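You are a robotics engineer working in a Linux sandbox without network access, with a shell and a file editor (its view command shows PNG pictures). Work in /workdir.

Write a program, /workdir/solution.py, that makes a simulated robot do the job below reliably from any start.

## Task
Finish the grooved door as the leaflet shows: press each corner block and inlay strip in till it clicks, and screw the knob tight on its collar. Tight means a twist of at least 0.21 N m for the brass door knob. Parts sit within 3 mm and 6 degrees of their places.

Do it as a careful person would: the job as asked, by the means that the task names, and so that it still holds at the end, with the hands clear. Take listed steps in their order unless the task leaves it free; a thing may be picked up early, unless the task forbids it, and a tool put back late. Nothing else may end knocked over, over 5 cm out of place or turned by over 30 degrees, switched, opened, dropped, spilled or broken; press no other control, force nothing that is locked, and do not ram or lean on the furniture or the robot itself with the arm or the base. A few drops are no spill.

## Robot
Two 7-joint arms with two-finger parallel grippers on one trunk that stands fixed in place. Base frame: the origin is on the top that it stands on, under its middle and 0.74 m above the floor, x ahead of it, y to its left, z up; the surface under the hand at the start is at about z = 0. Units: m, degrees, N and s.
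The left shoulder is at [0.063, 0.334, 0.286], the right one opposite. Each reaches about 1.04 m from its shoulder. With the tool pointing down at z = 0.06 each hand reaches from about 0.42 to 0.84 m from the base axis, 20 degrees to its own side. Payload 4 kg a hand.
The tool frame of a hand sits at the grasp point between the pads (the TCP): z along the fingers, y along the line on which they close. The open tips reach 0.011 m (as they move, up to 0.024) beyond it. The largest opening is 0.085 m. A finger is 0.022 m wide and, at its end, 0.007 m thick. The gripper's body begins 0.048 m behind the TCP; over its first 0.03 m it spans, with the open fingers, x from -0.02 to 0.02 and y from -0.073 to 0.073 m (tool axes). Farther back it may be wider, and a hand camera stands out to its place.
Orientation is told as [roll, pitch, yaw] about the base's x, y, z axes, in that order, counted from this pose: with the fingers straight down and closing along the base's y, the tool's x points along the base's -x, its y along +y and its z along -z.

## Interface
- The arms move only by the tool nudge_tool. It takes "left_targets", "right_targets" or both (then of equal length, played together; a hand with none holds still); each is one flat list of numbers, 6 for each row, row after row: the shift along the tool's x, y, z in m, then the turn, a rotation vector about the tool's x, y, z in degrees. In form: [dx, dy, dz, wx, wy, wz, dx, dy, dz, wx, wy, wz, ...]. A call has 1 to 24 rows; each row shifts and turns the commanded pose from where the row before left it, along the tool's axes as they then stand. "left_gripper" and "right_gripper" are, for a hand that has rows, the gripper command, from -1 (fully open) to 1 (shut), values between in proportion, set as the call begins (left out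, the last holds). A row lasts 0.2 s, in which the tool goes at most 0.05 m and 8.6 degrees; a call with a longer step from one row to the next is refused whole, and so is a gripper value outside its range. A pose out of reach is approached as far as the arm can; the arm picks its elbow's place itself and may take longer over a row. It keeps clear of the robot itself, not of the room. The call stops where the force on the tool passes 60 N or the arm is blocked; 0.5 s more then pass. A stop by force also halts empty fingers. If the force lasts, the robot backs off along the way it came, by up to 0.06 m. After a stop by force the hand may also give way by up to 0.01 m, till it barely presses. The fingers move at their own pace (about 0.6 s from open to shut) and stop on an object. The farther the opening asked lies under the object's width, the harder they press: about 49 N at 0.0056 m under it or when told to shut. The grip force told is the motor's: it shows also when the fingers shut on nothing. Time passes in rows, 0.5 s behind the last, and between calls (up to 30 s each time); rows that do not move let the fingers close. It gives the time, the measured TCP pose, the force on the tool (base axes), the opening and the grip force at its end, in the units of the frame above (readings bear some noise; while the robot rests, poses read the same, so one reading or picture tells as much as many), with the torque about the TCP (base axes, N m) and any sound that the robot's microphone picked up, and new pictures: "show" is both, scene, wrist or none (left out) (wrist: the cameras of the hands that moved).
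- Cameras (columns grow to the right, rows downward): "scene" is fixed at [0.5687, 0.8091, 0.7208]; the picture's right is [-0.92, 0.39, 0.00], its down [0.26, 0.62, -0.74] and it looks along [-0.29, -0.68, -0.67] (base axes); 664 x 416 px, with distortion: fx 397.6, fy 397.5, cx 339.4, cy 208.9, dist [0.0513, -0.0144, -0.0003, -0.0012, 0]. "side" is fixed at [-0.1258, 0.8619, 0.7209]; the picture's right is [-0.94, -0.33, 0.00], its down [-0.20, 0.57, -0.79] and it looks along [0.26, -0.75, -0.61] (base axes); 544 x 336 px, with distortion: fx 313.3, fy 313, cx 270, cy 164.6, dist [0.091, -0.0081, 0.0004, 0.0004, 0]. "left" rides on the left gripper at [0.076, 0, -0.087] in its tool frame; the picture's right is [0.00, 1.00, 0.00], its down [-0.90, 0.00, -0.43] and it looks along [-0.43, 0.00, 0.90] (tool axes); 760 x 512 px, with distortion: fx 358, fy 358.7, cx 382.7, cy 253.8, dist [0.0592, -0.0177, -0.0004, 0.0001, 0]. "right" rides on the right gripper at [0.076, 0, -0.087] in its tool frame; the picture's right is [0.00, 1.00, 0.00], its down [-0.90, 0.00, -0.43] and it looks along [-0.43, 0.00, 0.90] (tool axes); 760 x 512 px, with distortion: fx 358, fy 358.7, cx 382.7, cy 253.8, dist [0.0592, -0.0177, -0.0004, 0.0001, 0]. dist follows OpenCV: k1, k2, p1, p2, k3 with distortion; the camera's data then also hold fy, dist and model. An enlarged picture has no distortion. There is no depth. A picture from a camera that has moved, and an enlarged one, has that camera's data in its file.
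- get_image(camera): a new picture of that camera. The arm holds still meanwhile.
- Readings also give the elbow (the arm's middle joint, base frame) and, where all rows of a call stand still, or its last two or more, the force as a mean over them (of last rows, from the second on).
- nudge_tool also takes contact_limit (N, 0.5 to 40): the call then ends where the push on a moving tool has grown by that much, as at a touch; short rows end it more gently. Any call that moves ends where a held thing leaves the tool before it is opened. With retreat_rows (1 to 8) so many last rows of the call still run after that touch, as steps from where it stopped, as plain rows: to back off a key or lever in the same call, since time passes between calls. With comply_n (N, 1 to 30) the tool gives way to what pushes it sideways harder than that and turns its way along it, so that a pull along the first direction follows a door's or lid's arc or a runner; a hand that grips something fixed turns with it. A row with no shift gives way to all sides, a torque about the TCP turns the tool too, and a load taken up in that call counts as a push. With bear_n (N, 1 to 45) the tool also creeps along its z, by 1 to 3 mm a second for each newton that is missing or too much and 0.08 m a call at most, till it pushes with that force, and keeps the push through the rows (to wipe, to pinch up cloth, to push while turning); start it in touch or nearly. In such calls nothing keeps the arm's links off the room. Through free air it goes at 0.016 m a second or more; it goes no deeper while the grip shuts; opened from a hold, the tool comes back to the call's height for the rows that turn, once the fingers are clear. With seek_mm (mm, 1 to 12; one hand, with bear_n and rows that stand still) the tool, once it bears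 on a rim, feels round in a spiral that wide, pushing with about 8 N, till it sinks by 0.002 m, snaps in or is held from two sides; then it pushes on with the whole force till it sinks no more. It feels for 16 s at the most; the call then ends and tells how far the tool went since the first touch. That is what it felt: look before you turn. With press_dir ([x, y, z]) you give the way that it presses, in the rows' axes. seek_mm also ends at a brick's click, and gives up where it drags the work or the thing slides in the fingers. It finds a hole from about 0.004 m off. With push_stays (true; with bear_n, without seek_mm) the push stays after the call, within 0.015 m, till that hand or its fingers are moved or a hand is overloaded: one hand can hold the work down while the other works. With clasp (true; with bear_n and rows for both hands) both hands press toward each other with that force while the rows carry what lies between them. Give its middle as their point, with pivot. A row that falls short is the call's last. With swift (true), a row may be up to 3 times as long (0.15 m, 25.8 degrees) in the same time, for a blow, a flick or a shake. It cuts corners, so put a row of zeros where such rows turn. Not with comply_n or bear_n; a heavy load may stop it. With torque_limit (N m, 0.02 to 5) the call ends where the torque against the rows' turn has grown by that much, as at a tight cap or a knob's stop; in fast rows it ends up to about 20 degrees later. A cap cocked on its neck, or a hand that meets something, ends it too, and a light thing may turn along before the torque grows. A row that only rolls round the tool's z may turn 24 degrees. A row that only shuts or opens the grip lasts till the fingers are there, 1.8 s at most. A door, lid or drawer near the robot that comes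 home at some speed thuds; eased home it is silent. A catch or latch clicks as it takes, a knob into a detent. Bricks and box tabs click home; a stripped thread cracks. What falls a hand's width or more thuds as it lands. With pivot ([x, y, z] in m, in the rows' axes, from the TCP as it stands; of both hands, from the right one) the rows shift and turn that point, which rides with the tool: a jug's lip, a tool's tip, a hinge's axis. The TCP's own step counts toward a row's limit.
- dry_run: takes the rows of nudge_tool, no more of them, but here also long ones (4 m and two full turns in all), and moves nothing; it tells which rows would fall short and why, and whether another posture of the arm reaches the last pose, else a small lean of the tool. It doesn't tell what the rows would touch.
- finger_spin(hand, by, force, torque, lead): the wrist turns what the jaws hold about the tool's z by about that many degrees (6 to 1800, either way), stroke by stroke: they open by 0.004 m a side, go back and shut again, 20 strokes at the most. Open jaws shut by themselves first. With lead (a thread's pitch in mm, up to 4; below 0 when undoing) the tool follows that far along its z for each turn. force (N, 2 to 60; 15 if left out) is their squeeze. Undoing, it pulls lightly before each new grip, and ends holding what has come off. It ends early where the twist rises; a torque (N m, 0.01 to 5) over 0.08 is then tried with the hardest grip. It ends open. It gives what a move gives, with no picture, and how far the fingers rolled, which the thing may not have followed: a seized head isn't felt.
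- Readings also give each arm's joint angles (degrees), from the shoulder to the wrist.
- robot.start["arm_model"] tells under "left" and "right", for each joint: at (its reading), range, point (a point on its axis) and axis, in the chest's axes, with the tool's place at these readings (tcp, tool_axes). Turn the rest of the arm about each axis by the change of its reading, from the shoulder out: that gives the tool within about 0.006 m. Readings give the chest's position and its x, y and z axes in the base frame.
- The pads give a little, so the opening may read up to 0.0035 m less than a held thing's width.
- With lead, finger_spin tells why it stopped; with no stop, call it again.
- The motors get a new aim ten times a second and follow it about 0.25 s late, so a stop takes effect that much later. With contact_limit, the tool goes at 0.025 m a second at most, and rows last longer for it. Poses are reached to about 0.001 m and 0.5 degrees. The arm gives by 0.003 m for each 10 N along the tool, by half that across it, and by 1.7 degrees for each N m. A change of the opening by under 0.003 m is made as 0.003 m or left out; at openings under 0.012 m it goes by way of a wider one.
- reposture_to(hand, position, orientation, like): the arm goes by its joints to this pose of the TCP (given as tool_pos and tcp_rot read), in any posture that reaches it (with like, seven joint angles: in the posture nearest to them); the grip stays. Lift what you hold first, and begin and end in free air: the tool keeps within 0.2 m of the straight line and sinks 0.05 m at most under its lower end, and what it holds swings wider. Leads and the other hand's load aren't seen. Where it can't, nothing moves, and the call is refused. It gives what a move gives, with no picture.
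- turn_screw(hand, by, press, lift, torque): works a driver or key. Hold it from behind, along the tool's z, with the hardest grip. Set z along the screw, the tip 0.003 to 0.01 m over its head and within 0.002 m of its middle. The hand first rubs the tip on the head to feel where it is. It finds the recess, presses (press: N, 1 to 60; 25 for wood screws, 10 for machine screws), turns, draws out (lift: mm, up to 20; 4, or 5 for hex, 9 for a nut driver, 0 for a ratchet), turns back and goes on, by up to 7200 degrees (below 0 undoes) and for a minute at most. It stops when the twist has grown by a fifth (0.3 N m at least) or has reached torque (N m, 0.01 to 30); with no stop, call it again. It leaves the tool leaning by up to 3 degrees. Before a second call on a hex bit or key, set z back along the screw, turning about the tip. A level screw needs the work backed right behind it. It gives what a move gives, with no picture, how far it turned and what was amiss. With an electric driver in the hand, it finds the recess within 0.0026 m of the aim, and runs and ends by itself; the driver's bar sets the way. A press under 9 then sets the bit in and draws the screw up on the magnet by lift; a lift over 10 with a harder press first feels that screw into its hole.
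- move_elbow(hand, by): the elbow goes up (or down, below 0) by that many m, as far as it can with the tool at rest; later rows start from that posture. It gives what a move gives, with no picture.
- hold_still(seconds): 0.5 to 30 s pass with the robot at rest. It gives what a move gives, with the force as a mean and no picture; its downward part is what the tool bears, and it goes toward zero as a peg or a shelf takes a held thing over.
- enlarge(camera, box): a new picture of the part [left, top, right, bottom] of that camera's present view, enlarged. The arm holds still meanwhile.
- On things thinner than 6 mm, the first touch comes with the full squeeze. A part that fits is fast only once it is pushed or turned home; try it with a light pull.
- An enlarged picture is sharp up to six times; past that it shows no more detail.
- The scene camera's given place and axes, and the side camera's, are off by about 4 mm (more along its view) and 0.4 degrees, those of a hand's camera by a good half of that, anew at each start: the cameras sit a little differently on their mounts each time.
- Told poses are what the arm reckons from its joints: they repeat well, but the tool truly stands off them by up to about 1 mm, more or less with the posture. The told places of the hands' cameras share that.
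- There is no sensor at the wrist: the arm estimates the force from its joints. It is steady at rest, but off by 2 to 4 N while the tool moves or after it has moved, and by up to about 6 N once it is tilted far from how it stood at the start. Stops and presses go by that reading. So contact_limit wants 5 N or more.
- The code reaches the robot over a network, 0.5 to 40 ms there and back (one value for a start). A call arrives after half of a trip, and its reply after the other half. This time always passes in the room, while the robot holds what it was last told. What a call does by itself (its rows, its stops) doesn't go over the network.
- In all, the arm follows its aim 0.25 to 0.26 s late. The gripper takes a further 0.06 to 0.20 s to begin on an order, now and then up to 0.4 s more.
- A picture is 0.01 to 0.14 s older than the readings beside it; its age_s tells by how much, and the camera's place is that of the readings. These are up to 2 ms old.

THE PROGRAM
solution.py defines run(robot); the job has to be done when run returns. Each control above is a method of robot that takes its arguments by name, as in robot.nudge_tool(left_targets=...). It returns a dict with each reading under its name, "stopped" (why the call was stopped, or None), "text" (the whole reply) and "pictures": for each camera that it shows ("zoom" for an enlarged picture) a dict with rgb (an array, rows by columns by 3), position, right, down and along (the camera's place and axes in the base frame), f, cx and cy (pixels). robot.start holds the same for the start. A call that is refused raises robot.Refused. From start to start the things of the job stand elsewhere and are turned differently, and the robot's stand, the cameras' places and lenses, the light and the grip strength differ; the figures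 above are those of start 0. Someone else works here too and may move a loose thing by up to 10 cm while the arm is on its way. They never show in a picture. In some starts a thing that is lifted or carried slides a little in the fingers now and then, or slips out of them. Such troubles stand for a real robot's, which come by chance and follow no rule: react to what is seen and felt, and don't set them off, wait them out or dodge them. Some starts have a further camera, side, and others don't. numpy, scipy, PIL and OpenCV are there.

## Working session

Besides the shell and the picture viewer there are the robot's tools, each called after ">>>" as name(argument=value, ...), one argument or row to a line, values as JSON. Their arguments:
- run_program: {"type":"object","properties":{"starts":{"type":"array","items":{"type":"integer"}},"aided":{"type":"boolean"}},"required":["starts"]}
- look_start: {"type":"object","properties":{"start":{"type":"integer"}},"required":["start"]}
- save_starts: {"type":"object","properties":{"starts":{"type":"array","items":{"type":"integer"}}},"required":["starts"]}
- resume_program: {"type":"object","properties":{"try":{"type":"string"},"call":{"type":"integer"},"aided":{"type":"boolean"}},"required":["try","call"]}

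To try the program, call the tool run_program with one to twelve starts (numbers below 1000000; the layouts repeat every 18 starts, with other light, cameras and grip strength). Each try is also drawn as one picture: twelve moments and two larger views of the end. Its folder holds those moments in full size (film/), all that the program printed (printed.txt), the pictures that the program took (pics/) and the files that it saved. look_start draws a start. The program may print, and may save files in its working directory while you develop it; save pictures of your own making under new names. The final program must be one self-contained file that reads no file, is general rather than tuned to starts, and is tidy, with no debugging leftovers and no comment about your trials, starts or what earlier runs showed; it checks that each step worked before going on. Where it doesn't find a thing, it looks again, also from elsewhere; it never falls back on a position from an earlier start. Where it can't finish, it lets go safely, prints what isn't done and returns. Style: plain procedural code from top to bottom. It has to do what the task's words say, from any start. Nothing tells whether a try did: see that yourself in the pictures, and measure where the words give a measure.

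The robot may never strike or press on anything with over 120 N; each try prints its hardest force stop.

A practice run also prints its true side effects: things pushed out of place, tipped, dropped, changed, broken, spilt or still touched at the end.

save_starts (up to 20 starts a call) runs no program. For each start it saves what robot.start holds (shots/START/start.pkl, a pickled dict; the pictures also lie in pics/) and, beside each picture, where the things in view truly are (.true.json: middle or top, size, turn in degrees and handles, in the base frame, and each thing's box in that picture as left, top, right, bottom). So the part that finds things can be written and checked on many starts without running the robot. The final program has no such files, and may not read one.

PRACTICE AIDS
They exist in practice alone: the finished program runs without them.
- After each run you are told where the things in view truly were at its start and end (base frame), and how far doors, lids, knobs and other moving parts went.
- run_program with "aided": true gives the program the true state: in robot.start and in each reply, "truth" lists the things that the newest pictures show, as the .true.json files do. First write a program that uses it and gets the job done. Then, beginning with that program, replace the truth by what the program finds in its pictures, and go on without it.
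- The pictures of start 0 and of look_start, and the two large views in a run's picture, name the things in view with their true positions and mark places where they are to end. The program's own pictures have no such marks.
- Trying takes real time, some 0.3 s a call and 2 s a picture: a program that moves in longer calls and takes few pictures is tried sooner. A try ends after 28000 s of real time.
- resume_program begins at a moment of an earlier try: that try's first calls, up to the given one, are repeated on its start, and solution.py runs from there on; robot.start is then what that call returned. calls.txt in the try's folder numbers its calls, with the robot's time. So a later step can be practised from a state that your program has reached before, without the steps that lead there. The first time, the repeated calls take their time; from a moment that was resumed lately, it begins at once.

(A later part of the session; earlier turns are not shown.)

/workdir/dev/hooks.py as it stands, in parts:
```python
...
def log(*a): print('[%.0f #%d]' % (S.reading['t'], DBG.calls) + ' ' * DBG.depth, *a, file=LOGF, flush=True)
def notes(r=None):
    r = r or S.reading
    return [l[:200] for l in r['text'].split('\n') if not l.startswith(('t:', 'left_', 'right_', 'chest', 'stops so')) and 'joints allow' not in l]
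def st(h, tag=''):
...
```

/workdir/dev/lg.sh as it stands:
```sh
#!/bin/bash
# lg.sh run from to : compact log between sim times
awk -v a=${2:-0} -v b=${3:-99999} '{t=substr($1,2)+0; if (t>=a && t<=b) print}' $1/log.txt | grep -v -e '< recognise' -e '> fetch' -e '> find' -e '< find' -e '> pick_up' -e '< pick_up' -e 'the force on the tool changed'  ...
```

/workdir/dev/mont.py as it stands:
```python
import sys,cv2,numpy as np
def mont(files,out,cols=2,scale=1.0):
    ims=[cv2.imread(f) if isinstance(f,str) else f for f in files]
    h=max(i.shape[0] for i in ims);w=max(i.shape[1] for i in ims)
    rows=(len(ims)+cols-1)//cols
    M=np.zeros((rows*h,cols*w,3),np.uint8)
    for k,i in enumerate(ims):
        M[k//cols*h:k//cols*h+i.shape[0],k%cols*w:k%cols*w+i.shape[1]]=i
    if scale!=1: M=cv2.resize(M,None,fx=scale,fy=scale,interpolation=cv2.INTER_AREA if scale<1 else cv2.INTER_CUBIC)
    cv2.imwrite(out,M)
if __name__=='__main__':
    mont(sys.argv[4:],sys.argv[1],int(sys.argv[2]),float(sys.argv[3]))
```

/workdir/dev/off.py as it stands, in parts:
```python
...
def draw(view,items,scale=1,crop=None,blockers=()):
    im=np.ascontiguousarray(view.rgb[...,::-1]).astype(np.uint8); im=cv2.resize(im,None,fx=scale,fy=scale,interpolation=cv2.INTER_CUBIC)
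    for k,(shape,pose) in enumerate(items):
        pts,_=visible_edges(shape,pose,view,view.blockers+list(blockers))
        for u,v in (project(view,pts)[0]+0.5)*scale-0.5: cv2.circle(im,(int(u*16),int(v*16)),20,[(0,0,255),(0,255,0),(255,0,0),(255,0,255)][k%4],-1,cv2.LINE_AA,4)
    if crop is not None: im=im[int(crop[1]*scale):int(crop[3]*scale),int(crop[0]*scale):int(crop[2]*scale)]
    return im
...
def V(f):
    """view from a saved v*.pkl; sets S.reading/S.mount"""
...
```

```bash
cd /workdir; sed -i "s/if not l.startswith(('t:', /if not l.startswith(('t:', 'head pan', /" dev/hooks.py; sed -i "s/grep -v -e '< recognise'/grep -v -e \"\\\\['head pan, tilt: [^']*'\\\\]\$\" -e '< recognise'/" dev/lg.sh; python3 - <<'EOF'
exec(open('/workdir/dev/off.py').read())
ims=[]
for n in (90,91,92,93):
    v=V('runs/027_start201/v%03d.pkl'%n); ims.append(cv2.resize(draw(v,[]),(760,512)))
cv2.imwrite('/tmp/m.png',np.vstack([np.hstack(ims[:2]),np.hstack(ims[2:])]))
import re,collections
C=collections.defaultdict(list)
for d in sorted(glob.glob('runs/01[678]_start*')+glob.glob('runs/02[37]_start*')):
    exp=None
    for l in open(d+'/log.txt'):
        m=re.search(r'plan_grasp -> .*kind=([a-z ]+) grip=P\(.*?\|\[(.*?)\]\)',l)
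        if m: exp=(m.group(1).split()[-1], 'strip' in m.group(1) and abs(abs(float(m.group(2).split()[0]))-90)<5)
        m=re.search(r'close_on -> .* w([0-9.]+)',l)
        if m and exp: C[exp].append(float(m.group(1))*1e3); exp=None
for k,v in C.items(): print(k,len(v),np.sort(v)[:12].round(1),np.median(v),np.sort(v)[-8:].round(1))
EOF
```

```text
('block', False) 1201 [23.9 23.9 23.9 23.9 23.9 23.9 23.9 23.9 23.9 23.9 23.9 23.9] 24.0 [24.2 24.2 24.2 24.2 24.2 24.2 24.2 24.2]
('strip', True) 223 [11.9 12.1 12.1 12.1 15.8 15.8 15.8 15.8 15.8 15.8 15.8 15.8] 16.0 [16.1 16.1 16.1 16.1 16.1 16.1 16.1 16.1]
('strip', False) 106 [11.9 11.9 11.9 11.9 11.9 11.9 11.9 11.9 11.9 11.9 11.9 11.9] 12.0 [12.1 12.1 12.2 12.2 12.2 12.2 12.2 12.2]
('collar', False) 55 [32.6 32.8 32.8 32.8 32.8 32.8 32.9 32.9 32.9 32.9 32.9 32.9] 33.5 [33.9 34.  34.  34.  34.  34.  34.  34.1]
('knob', False) 50 [28.8 28.8 28.8 28.8 28.8 28.9 29.  29.  29.2 29.2 29.2 29.2] 29.5 [30.  30.  30.  30.  30.  30.  30.  30.1]
```

View /tmp/m.png

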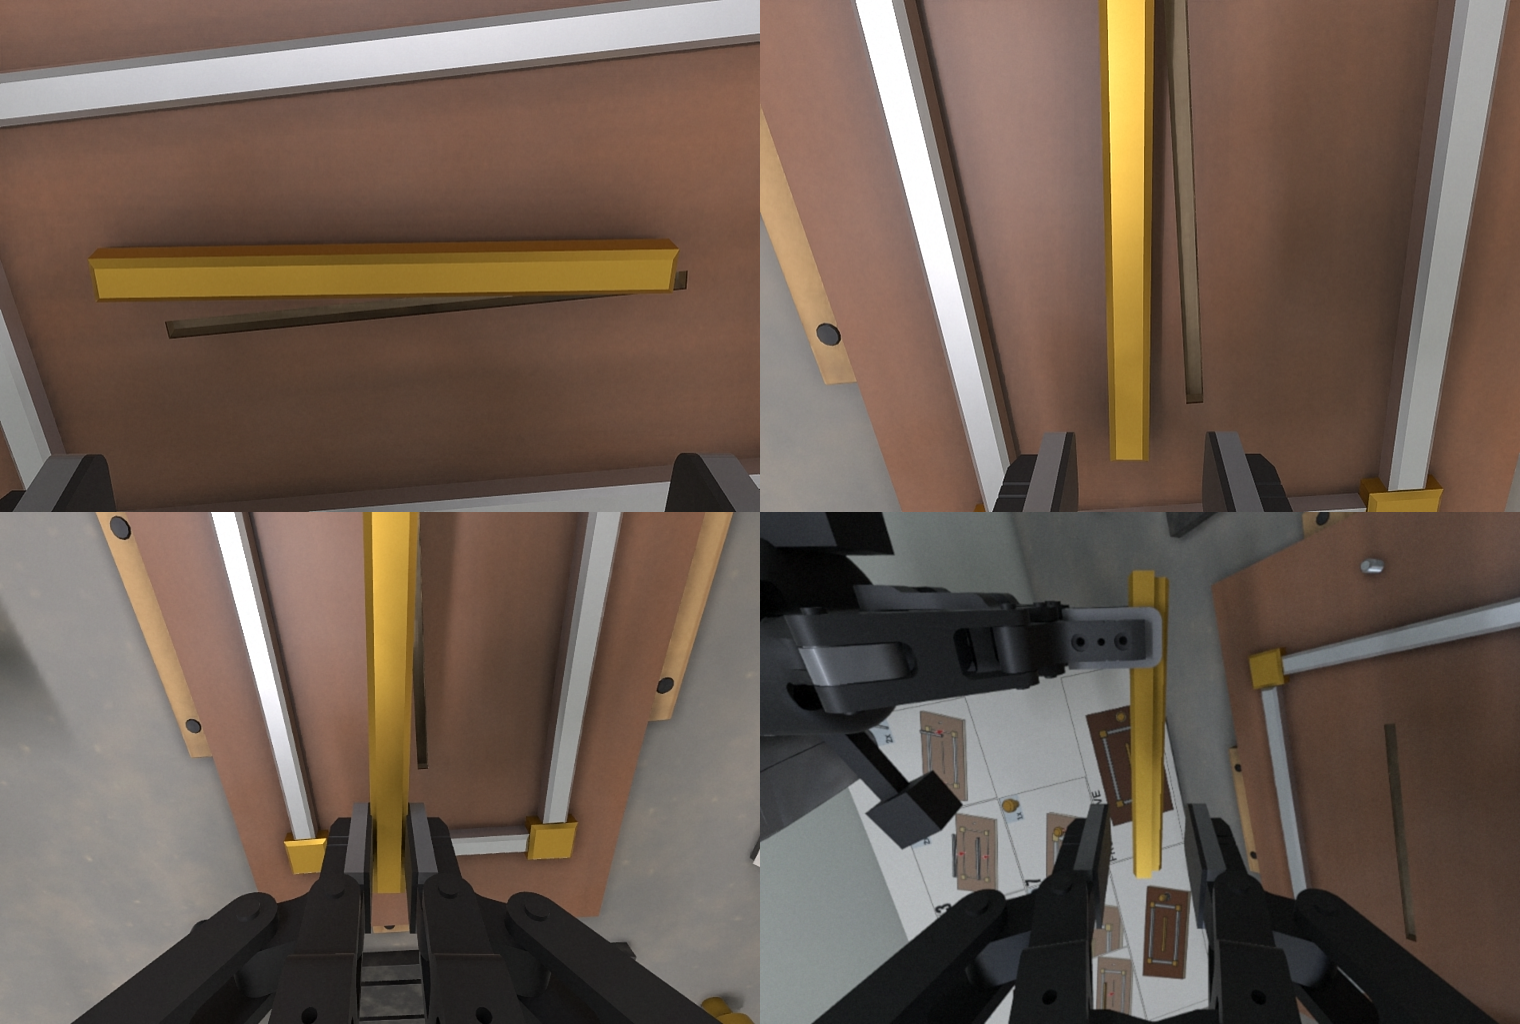

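```bash
cd /workdir; for s in 93 204 205 206 208; do echo == $s; W=200 dev/lg.sh runs/027_start$s | grep -v -e take_posture -e see_door -e back_off | grep -B4 -A0 -e 'TROUBLE' | cut -c1-190; done
```

```text
== 93
[124 #71] > fit_part block P([ -68. -120. 12.]|[0. 0. 0.])
[134 #75] < examine -> True {block P([ 345. -388.1 0.2]|[-0. 0.2 48.5]) } v27 (cpu 1.7)
[134 #75] < plan_grasp -> {hand=right joints=[-35. 26. -30. 132. 29. 28. 29.] cost=2.3223 gap=0.0738 load={block grip=P([-0. 0. 31.6]|[180. 0. 0.])} opening=0.0380}
[142 #82] < feel_towards -> 0.0004 P([ 345.3 -387.9 31.5]|[179.6 0.4 48.5]) F[0.1, 1.5, 1.0] w0.0377 
[145 #84] X close_on TROUBLE the fingers did not close properly on the block
--
[150 #89] < plan_grasp -> {hand=right joints=[-29. 28. 0. 126. -7. 41. -13.] cost=2.3979 gap=0.0734 load={block grip=P([ 2.6 0. 34.3]|[165. 0. -90.])} opening=0.0380}
[159 #96] < feel_towards -> 0.0005 P([ 293.9 -422.7 34.1]|[179.9 15.1 -48.5]) F[0.5, 0.4, 1.3] w0.0384 
[161 #98] < close_on -> None P([ 293.9 -422.6 34.1]|[179.9 15.1 -48.5]) F[-0.1, 0.1, 1.5] w0.0241 
[163 #100] ! nudge_tool: ['stopped in row 2 (right hand): the held thing left the tool
[163 #100] X move_through TROUBLE the right hand was stopped on its way
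--
[240 #149] < see_load -> P([ 211.6 -120.2 85.7]|[ 0.2 0.2 90.2]) grip change [-0.02 0.02 0.05 0.12 0.05 -0. ] share 0.90 n 104 v39 
[240 #150] < aim -> P([ 211.5 -119.9 43.3]|[-180. 0.3 -0. ]) to go [ 1.19 -0.17 73.18 0.03 0.21 0.14] 
[242 #152] < feel_towards -> 0.0012 P([ 210.5 -119.7 54. ]|[179.8 0.2 0. ]) F[0.0, 1.6, -0.3] w0.0241 
[245 #156] ! nudge_tool: ['stopped in row 1 (right hand): the held thing left the tool
[245 #156] X move_through TROUBLE the right hand was stopped on its way
--
[378 #246] < feel_towards -> 0.0005 P([ 341.5 -510.3 31.2]|[179.9 0.2 89.6]) F[1.0, 1.4, 1.3] w0.0384 
[380 #248] < close_on -> None P([ 341.5 -510.3 31.4]|[179.9 0.2 89.6]) F[0.9, 1.2, 1.9] w0.0241 
[382 #251] < see_load -> P([ 341.4 -509.5 57.6]|[ 0.1 0.1 -90.2]) grip change [-0.49 0.08 0.1 -0.01 0.35 -0.21] share 0.94 n 104 v53 
[384 #252] ! nudge_tool: ['stopped in row 8 (right hand): the held thing left the tool
[384 #252] X move_through TROUBLE the right hand was stopped on its way
--
[709 #471] < feel_towards -> 0.0003 P([228.5 58. 141.3]|[113.1 -2.2 -51.3]) F[1.9, -0.5, -0.2] w0.0279 
[711 #473] < close_on -> None P([228.6 58. 141.3]|[113.1 -2.2 -51.3]) F[1.6, -0.4, 0.1] w0.0119 
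[714 #476] < see_load -> P([218.6 21.6 129. ]|[ 66.3 1.9 127.8]) grip change [-0.14 -0.25 -1.01 -0.68 -1.01 0.2 ] share 0.83 n 76 v94 
[721 #478] ! nudge_tool: ['stopped in row 9 (left hand): the held thing left the tool
[721 #478] X move_through TROUBLE the left hand was stopped on its way
== 204
[149 #105] > fit_part block P([ 68. 120. 12.]|[0. 0. 0.])
[157 #108] < examine -> True {block P([ 597.1 -199. 0.1]|[ 0.2 0.2 30.9]) } v34 (cpu 1.8)
[157 #108] < plan_grasp -> {hand=right joints=[13. 46. 0. 81. -0. 53. 18.] cost=1.7562 gap=0.0664 load={block grip=P([ 0. 0. 31.6]|[180. 0. 0.])} opening=0.0380}
[168 #117] < feel_towards -> 0.0009 P([ 598. -198.4 32.2]|[-179.4 0.3 30.9]) F[-1.0, -0.4, 0.4] w0.0374 
[170 #119] X close_on TROUBLE the fingers did not close properly on the block
== 205
[106 #71] < plan_grasp -> {hand=right joints=[-101. 39. 0. 111. -10. 59. -10.] cost=3.8370 gap=0.0515 load={block grip=P([ 5. 0. 36.3]|[-180. -30. -180.])} opening=0.0380}
[116 #80] < feel_towards -> 0.0007 P([ 66.4 -588.3 33.3]|[-179.7 30.3 -118.9]) F[-0.9, 0.9, 0.5] w0.0374 
[118 #82] < close_on -> None P([ 66.4 -588.4 33.4]|[-179.7 30.2 -118.8]) F[-0.7, 0.6, 0.3] w0.0242 
[119 #83] ! nudge_tool: ['stopped in row 3 (right hand): the held thing left the tool
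[119 #83] X move_through TROUBLE the right hand was stopped on its way
--
[278 #230] > hand_over
[295 #237] < see_load -> P([398.9 124.7 129.3]|[-42.4 0.6 -10.9]) grip change [-11.32 -1.73 1.1 -0.45 0.38 0.69] share 0.48 n 61 v57 
[296 #239] < see_load -> P([403. 124.2 129.8]|[-42.6 -0.2 -10.3]) grip change [ 4.09 -0.37 0.6 -0.22 -1.03 -0.15] share 0.43 n 68 v58 
[298 #240] < feel_towards -> 0.0009 P([375.8 150.8 152.5]|[-137.8 0.1 169.5]) F[1.2, 1.3, 0.8] w0.0281 
[301 #243] X close_on TROUBLE the fingers did not close properly on the long strip
--
[303 #246] > hand_over
[315 #251] < see_load -> P([400.4 157.6 126.7]|[-43.4 -2.9 -5.9]) grip change [ 1.83 0.1 0.18 0.21 0.29 -4.98] share 0.51 n 77 v60 
[316 #253] < see_load -> P([400.5 157.8 126.3]|[-43.4 -3.1 -5.6]) grip change [ 0.21 0.33 -0.16 0.09 -0.38 0.04] share 0.50 n 53 v61 
[318 #254] < feel_towards -> 0.0004 P([380.7 181.8 148.2]|[-136.5 2.9 174.2]) F[-0.6, 0.6, -0.4] w0.0281 
[321 #257] X close_on TROUBLE the fingers did not close properly on the long strip
== 206
[731 #568] < close_on -> None P([ 331.9 -104.5 65.1]|[-180. -0.3 75.4]) F[-1.7, -0.1, -0.2] w0.0297 
[737 #569] nudge {'torque_limit': 0.4} P([ 330. -113.6 64.3]|[ 179.7 -0.8 -104.9]) F[-4.7, -15.4, 6.2] w0.0293 T [-0.57, -0.01, 0.06]
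[746 #574] < close_on -> None P([ 333.6 -100.6 65.6]|[179.7 -1. 75.7]) F[-1.7, 1.4, 2.8] w0.0297 
[753 #575] nudge {'torque_limit': 0.4} P([ 329. -115.7 65.1]|[-180. -0.8 -105.1]) F[-5.7, -27.0, 7.5] w0.0288 T [-0.66, 0.14, -0.14]
[764 #580] X close_on TROUBLE the fingers did not close properly on the knob
--
[830 #621] < close_on -> None P([ 331.9 -105.6 65.1]|[-179.7 -0.3 75.3]) F[-2.8, 1.6, 0.7] w0.0299 
[836 #622] nudge {'torque_limit': 0.4} P([ 329.9 -113.4 64.4]|[ 179.8 -0.5 -105.3]) F[-3.6, -14.2, 2.1] w0.0299 T [-0.57, -0.01, -0.06]
[845 #627] < close_on -> None P([ 333.1 -102.1 65.3]|[-180. -0.9 75.6]) F[-1.6, 1.7, -0.5] w0.0293 
[853 #628] nudge {'torque_limit': 0.4} P([ 329.1 -116.2 64.8]|[ 179.9 -0.8 -104.6]) F[-4.6, -23.8, 5.2] w0.0288 T [-0.73, 0.05, 0.05]
[864 #633] X close_on TROUBLE the fingers did not close properly on the knob
== 208
[354 #266] > hand_over
[367 #271] < see_load -> P([315.1 182.2 104.8]|[ 23.4 0.4 -35. ]) grip change [-0.75 -2.93 0.45 -0.43 -0.25 -2.3 ] share 0.65 n 89 v57 
[368 #273] < see_load -> P([317.2 181.1 104.7]|[ 23.9 0.6 -34.9]) grip change [ 2.41 0.39 -0.25 0.46 0.18 -0.03] share 0.63 n 55 v58 
[369 #274] < feel_towards -> 0.0003 P([327.5 157.9 133.7]|[-156.3 0.7 -34.9]) F[-1.7, 1.7, 0.9] w0.028 
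[372 #277] X close_on TROUBLE the fingers did not close properly on the long strip
[375 #279] > fit_part long strip P([-68. 0. 12.]|[ 0. 0. 90.])
[375 #280] < see_load -> P([314.1 168.7 98.5]|[ 23.3 4.6 -43.4]) grip change [ 4.93 -13.44 -0.28 -0.27 0.13 -9.46] share 0.54 n 88 v59 
[375 #280] < plan_handover -> {giving={hand=left joints=[ -23. 56. -30. 115. -27. 85. -117.] cost=0.3023 gap=0.0717} taking={hand=right joints=[ 69. 13. 0. 85. 3. 79. -132.] cost=0.2113 gap=
[375 #280] > hand_over
[386 #285] X see_load TROUBLE the long strip was not made out in the hand
[389 #287] > fit_part long strip P([-68. 0. 12.]|[ 0. 0. 90.])
[389 #287] > set_down
[389 #287] < plan_laying -> {hand=left joints=[-39. 41. 0. 95. -8. 52. -44.] cost=13.6466 gap=0.0696} (cpu 2.3)
[397 #289] ! nudge_tool: ['stopped in row 7 (left hand): the held thing left the tool
[397 #289] X move_through TROUBLE the left hand was stopped on its way
```

```bash
cd /workdir; wc -l dev/src/*; cat dev/build.sh; cat dev/ed.py
```

```text
   27 dev/src/00_head.py
  119 dev/src/10_geometry.py
   80 dev/src/20_things.py
  279 dev/src/30_arms.py
  189 dev/src/40_motion.py
  189 dev/src/50_vision.py
  192 dev/src/52_finding.py
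  238 dev/src/55_looking.py
  356 dev/src/60_grasping.py
  143 dev/src/70_seating.py
   74 dev/src/80_knob.py
  113 dev/src/90_run.py
 1999 total
#!/bin/bash
# build.sh            -> final solution.py ; build.sh dev [extra.py..] -> with hooks
cd /workdir
if [ -z "$1" ]; then cat dev/src/*.py > solution.py; else shift; (echo "import os; os.environ['OPENBLAS_NUM_THREADS']=os.environ['OMP_NUM_THREADS']='1'"; cat dev/src/*.py dev/hooks.py "$@") > solution.py; fi
python3 -m py_compile solution.py && wc -l solution.py; python3 -m pyflakes solution.py 2>/dev/null
def rep(f, old, new, count=1):
    p='/workdir/dev/src/'+f; s=open(p).read()
    assert s.count(old)>=1, (f, old)
    assert count!=1 or s.count(old)==1, ('many', f, old)
    open(p,'w').write(s.replace(old,new))
def redef(f, name, new):
    """replace a top-level function"""
    import re
    p='/workdir/dev/src/'+f; s=open(p).read()
    i=s.index('def %s('%name); i=s.index('\ndef %s('%name)+1
    m=re.search(r'\n\n\n(?=\S)', s[i:]); j=i+m.start() if m else len(s.rstrip('\n'))
    open(p,'w').write(s[:i]+new.strip('\n')+s[j:] if new.strip() else s[:i]+s[j+3:])
```

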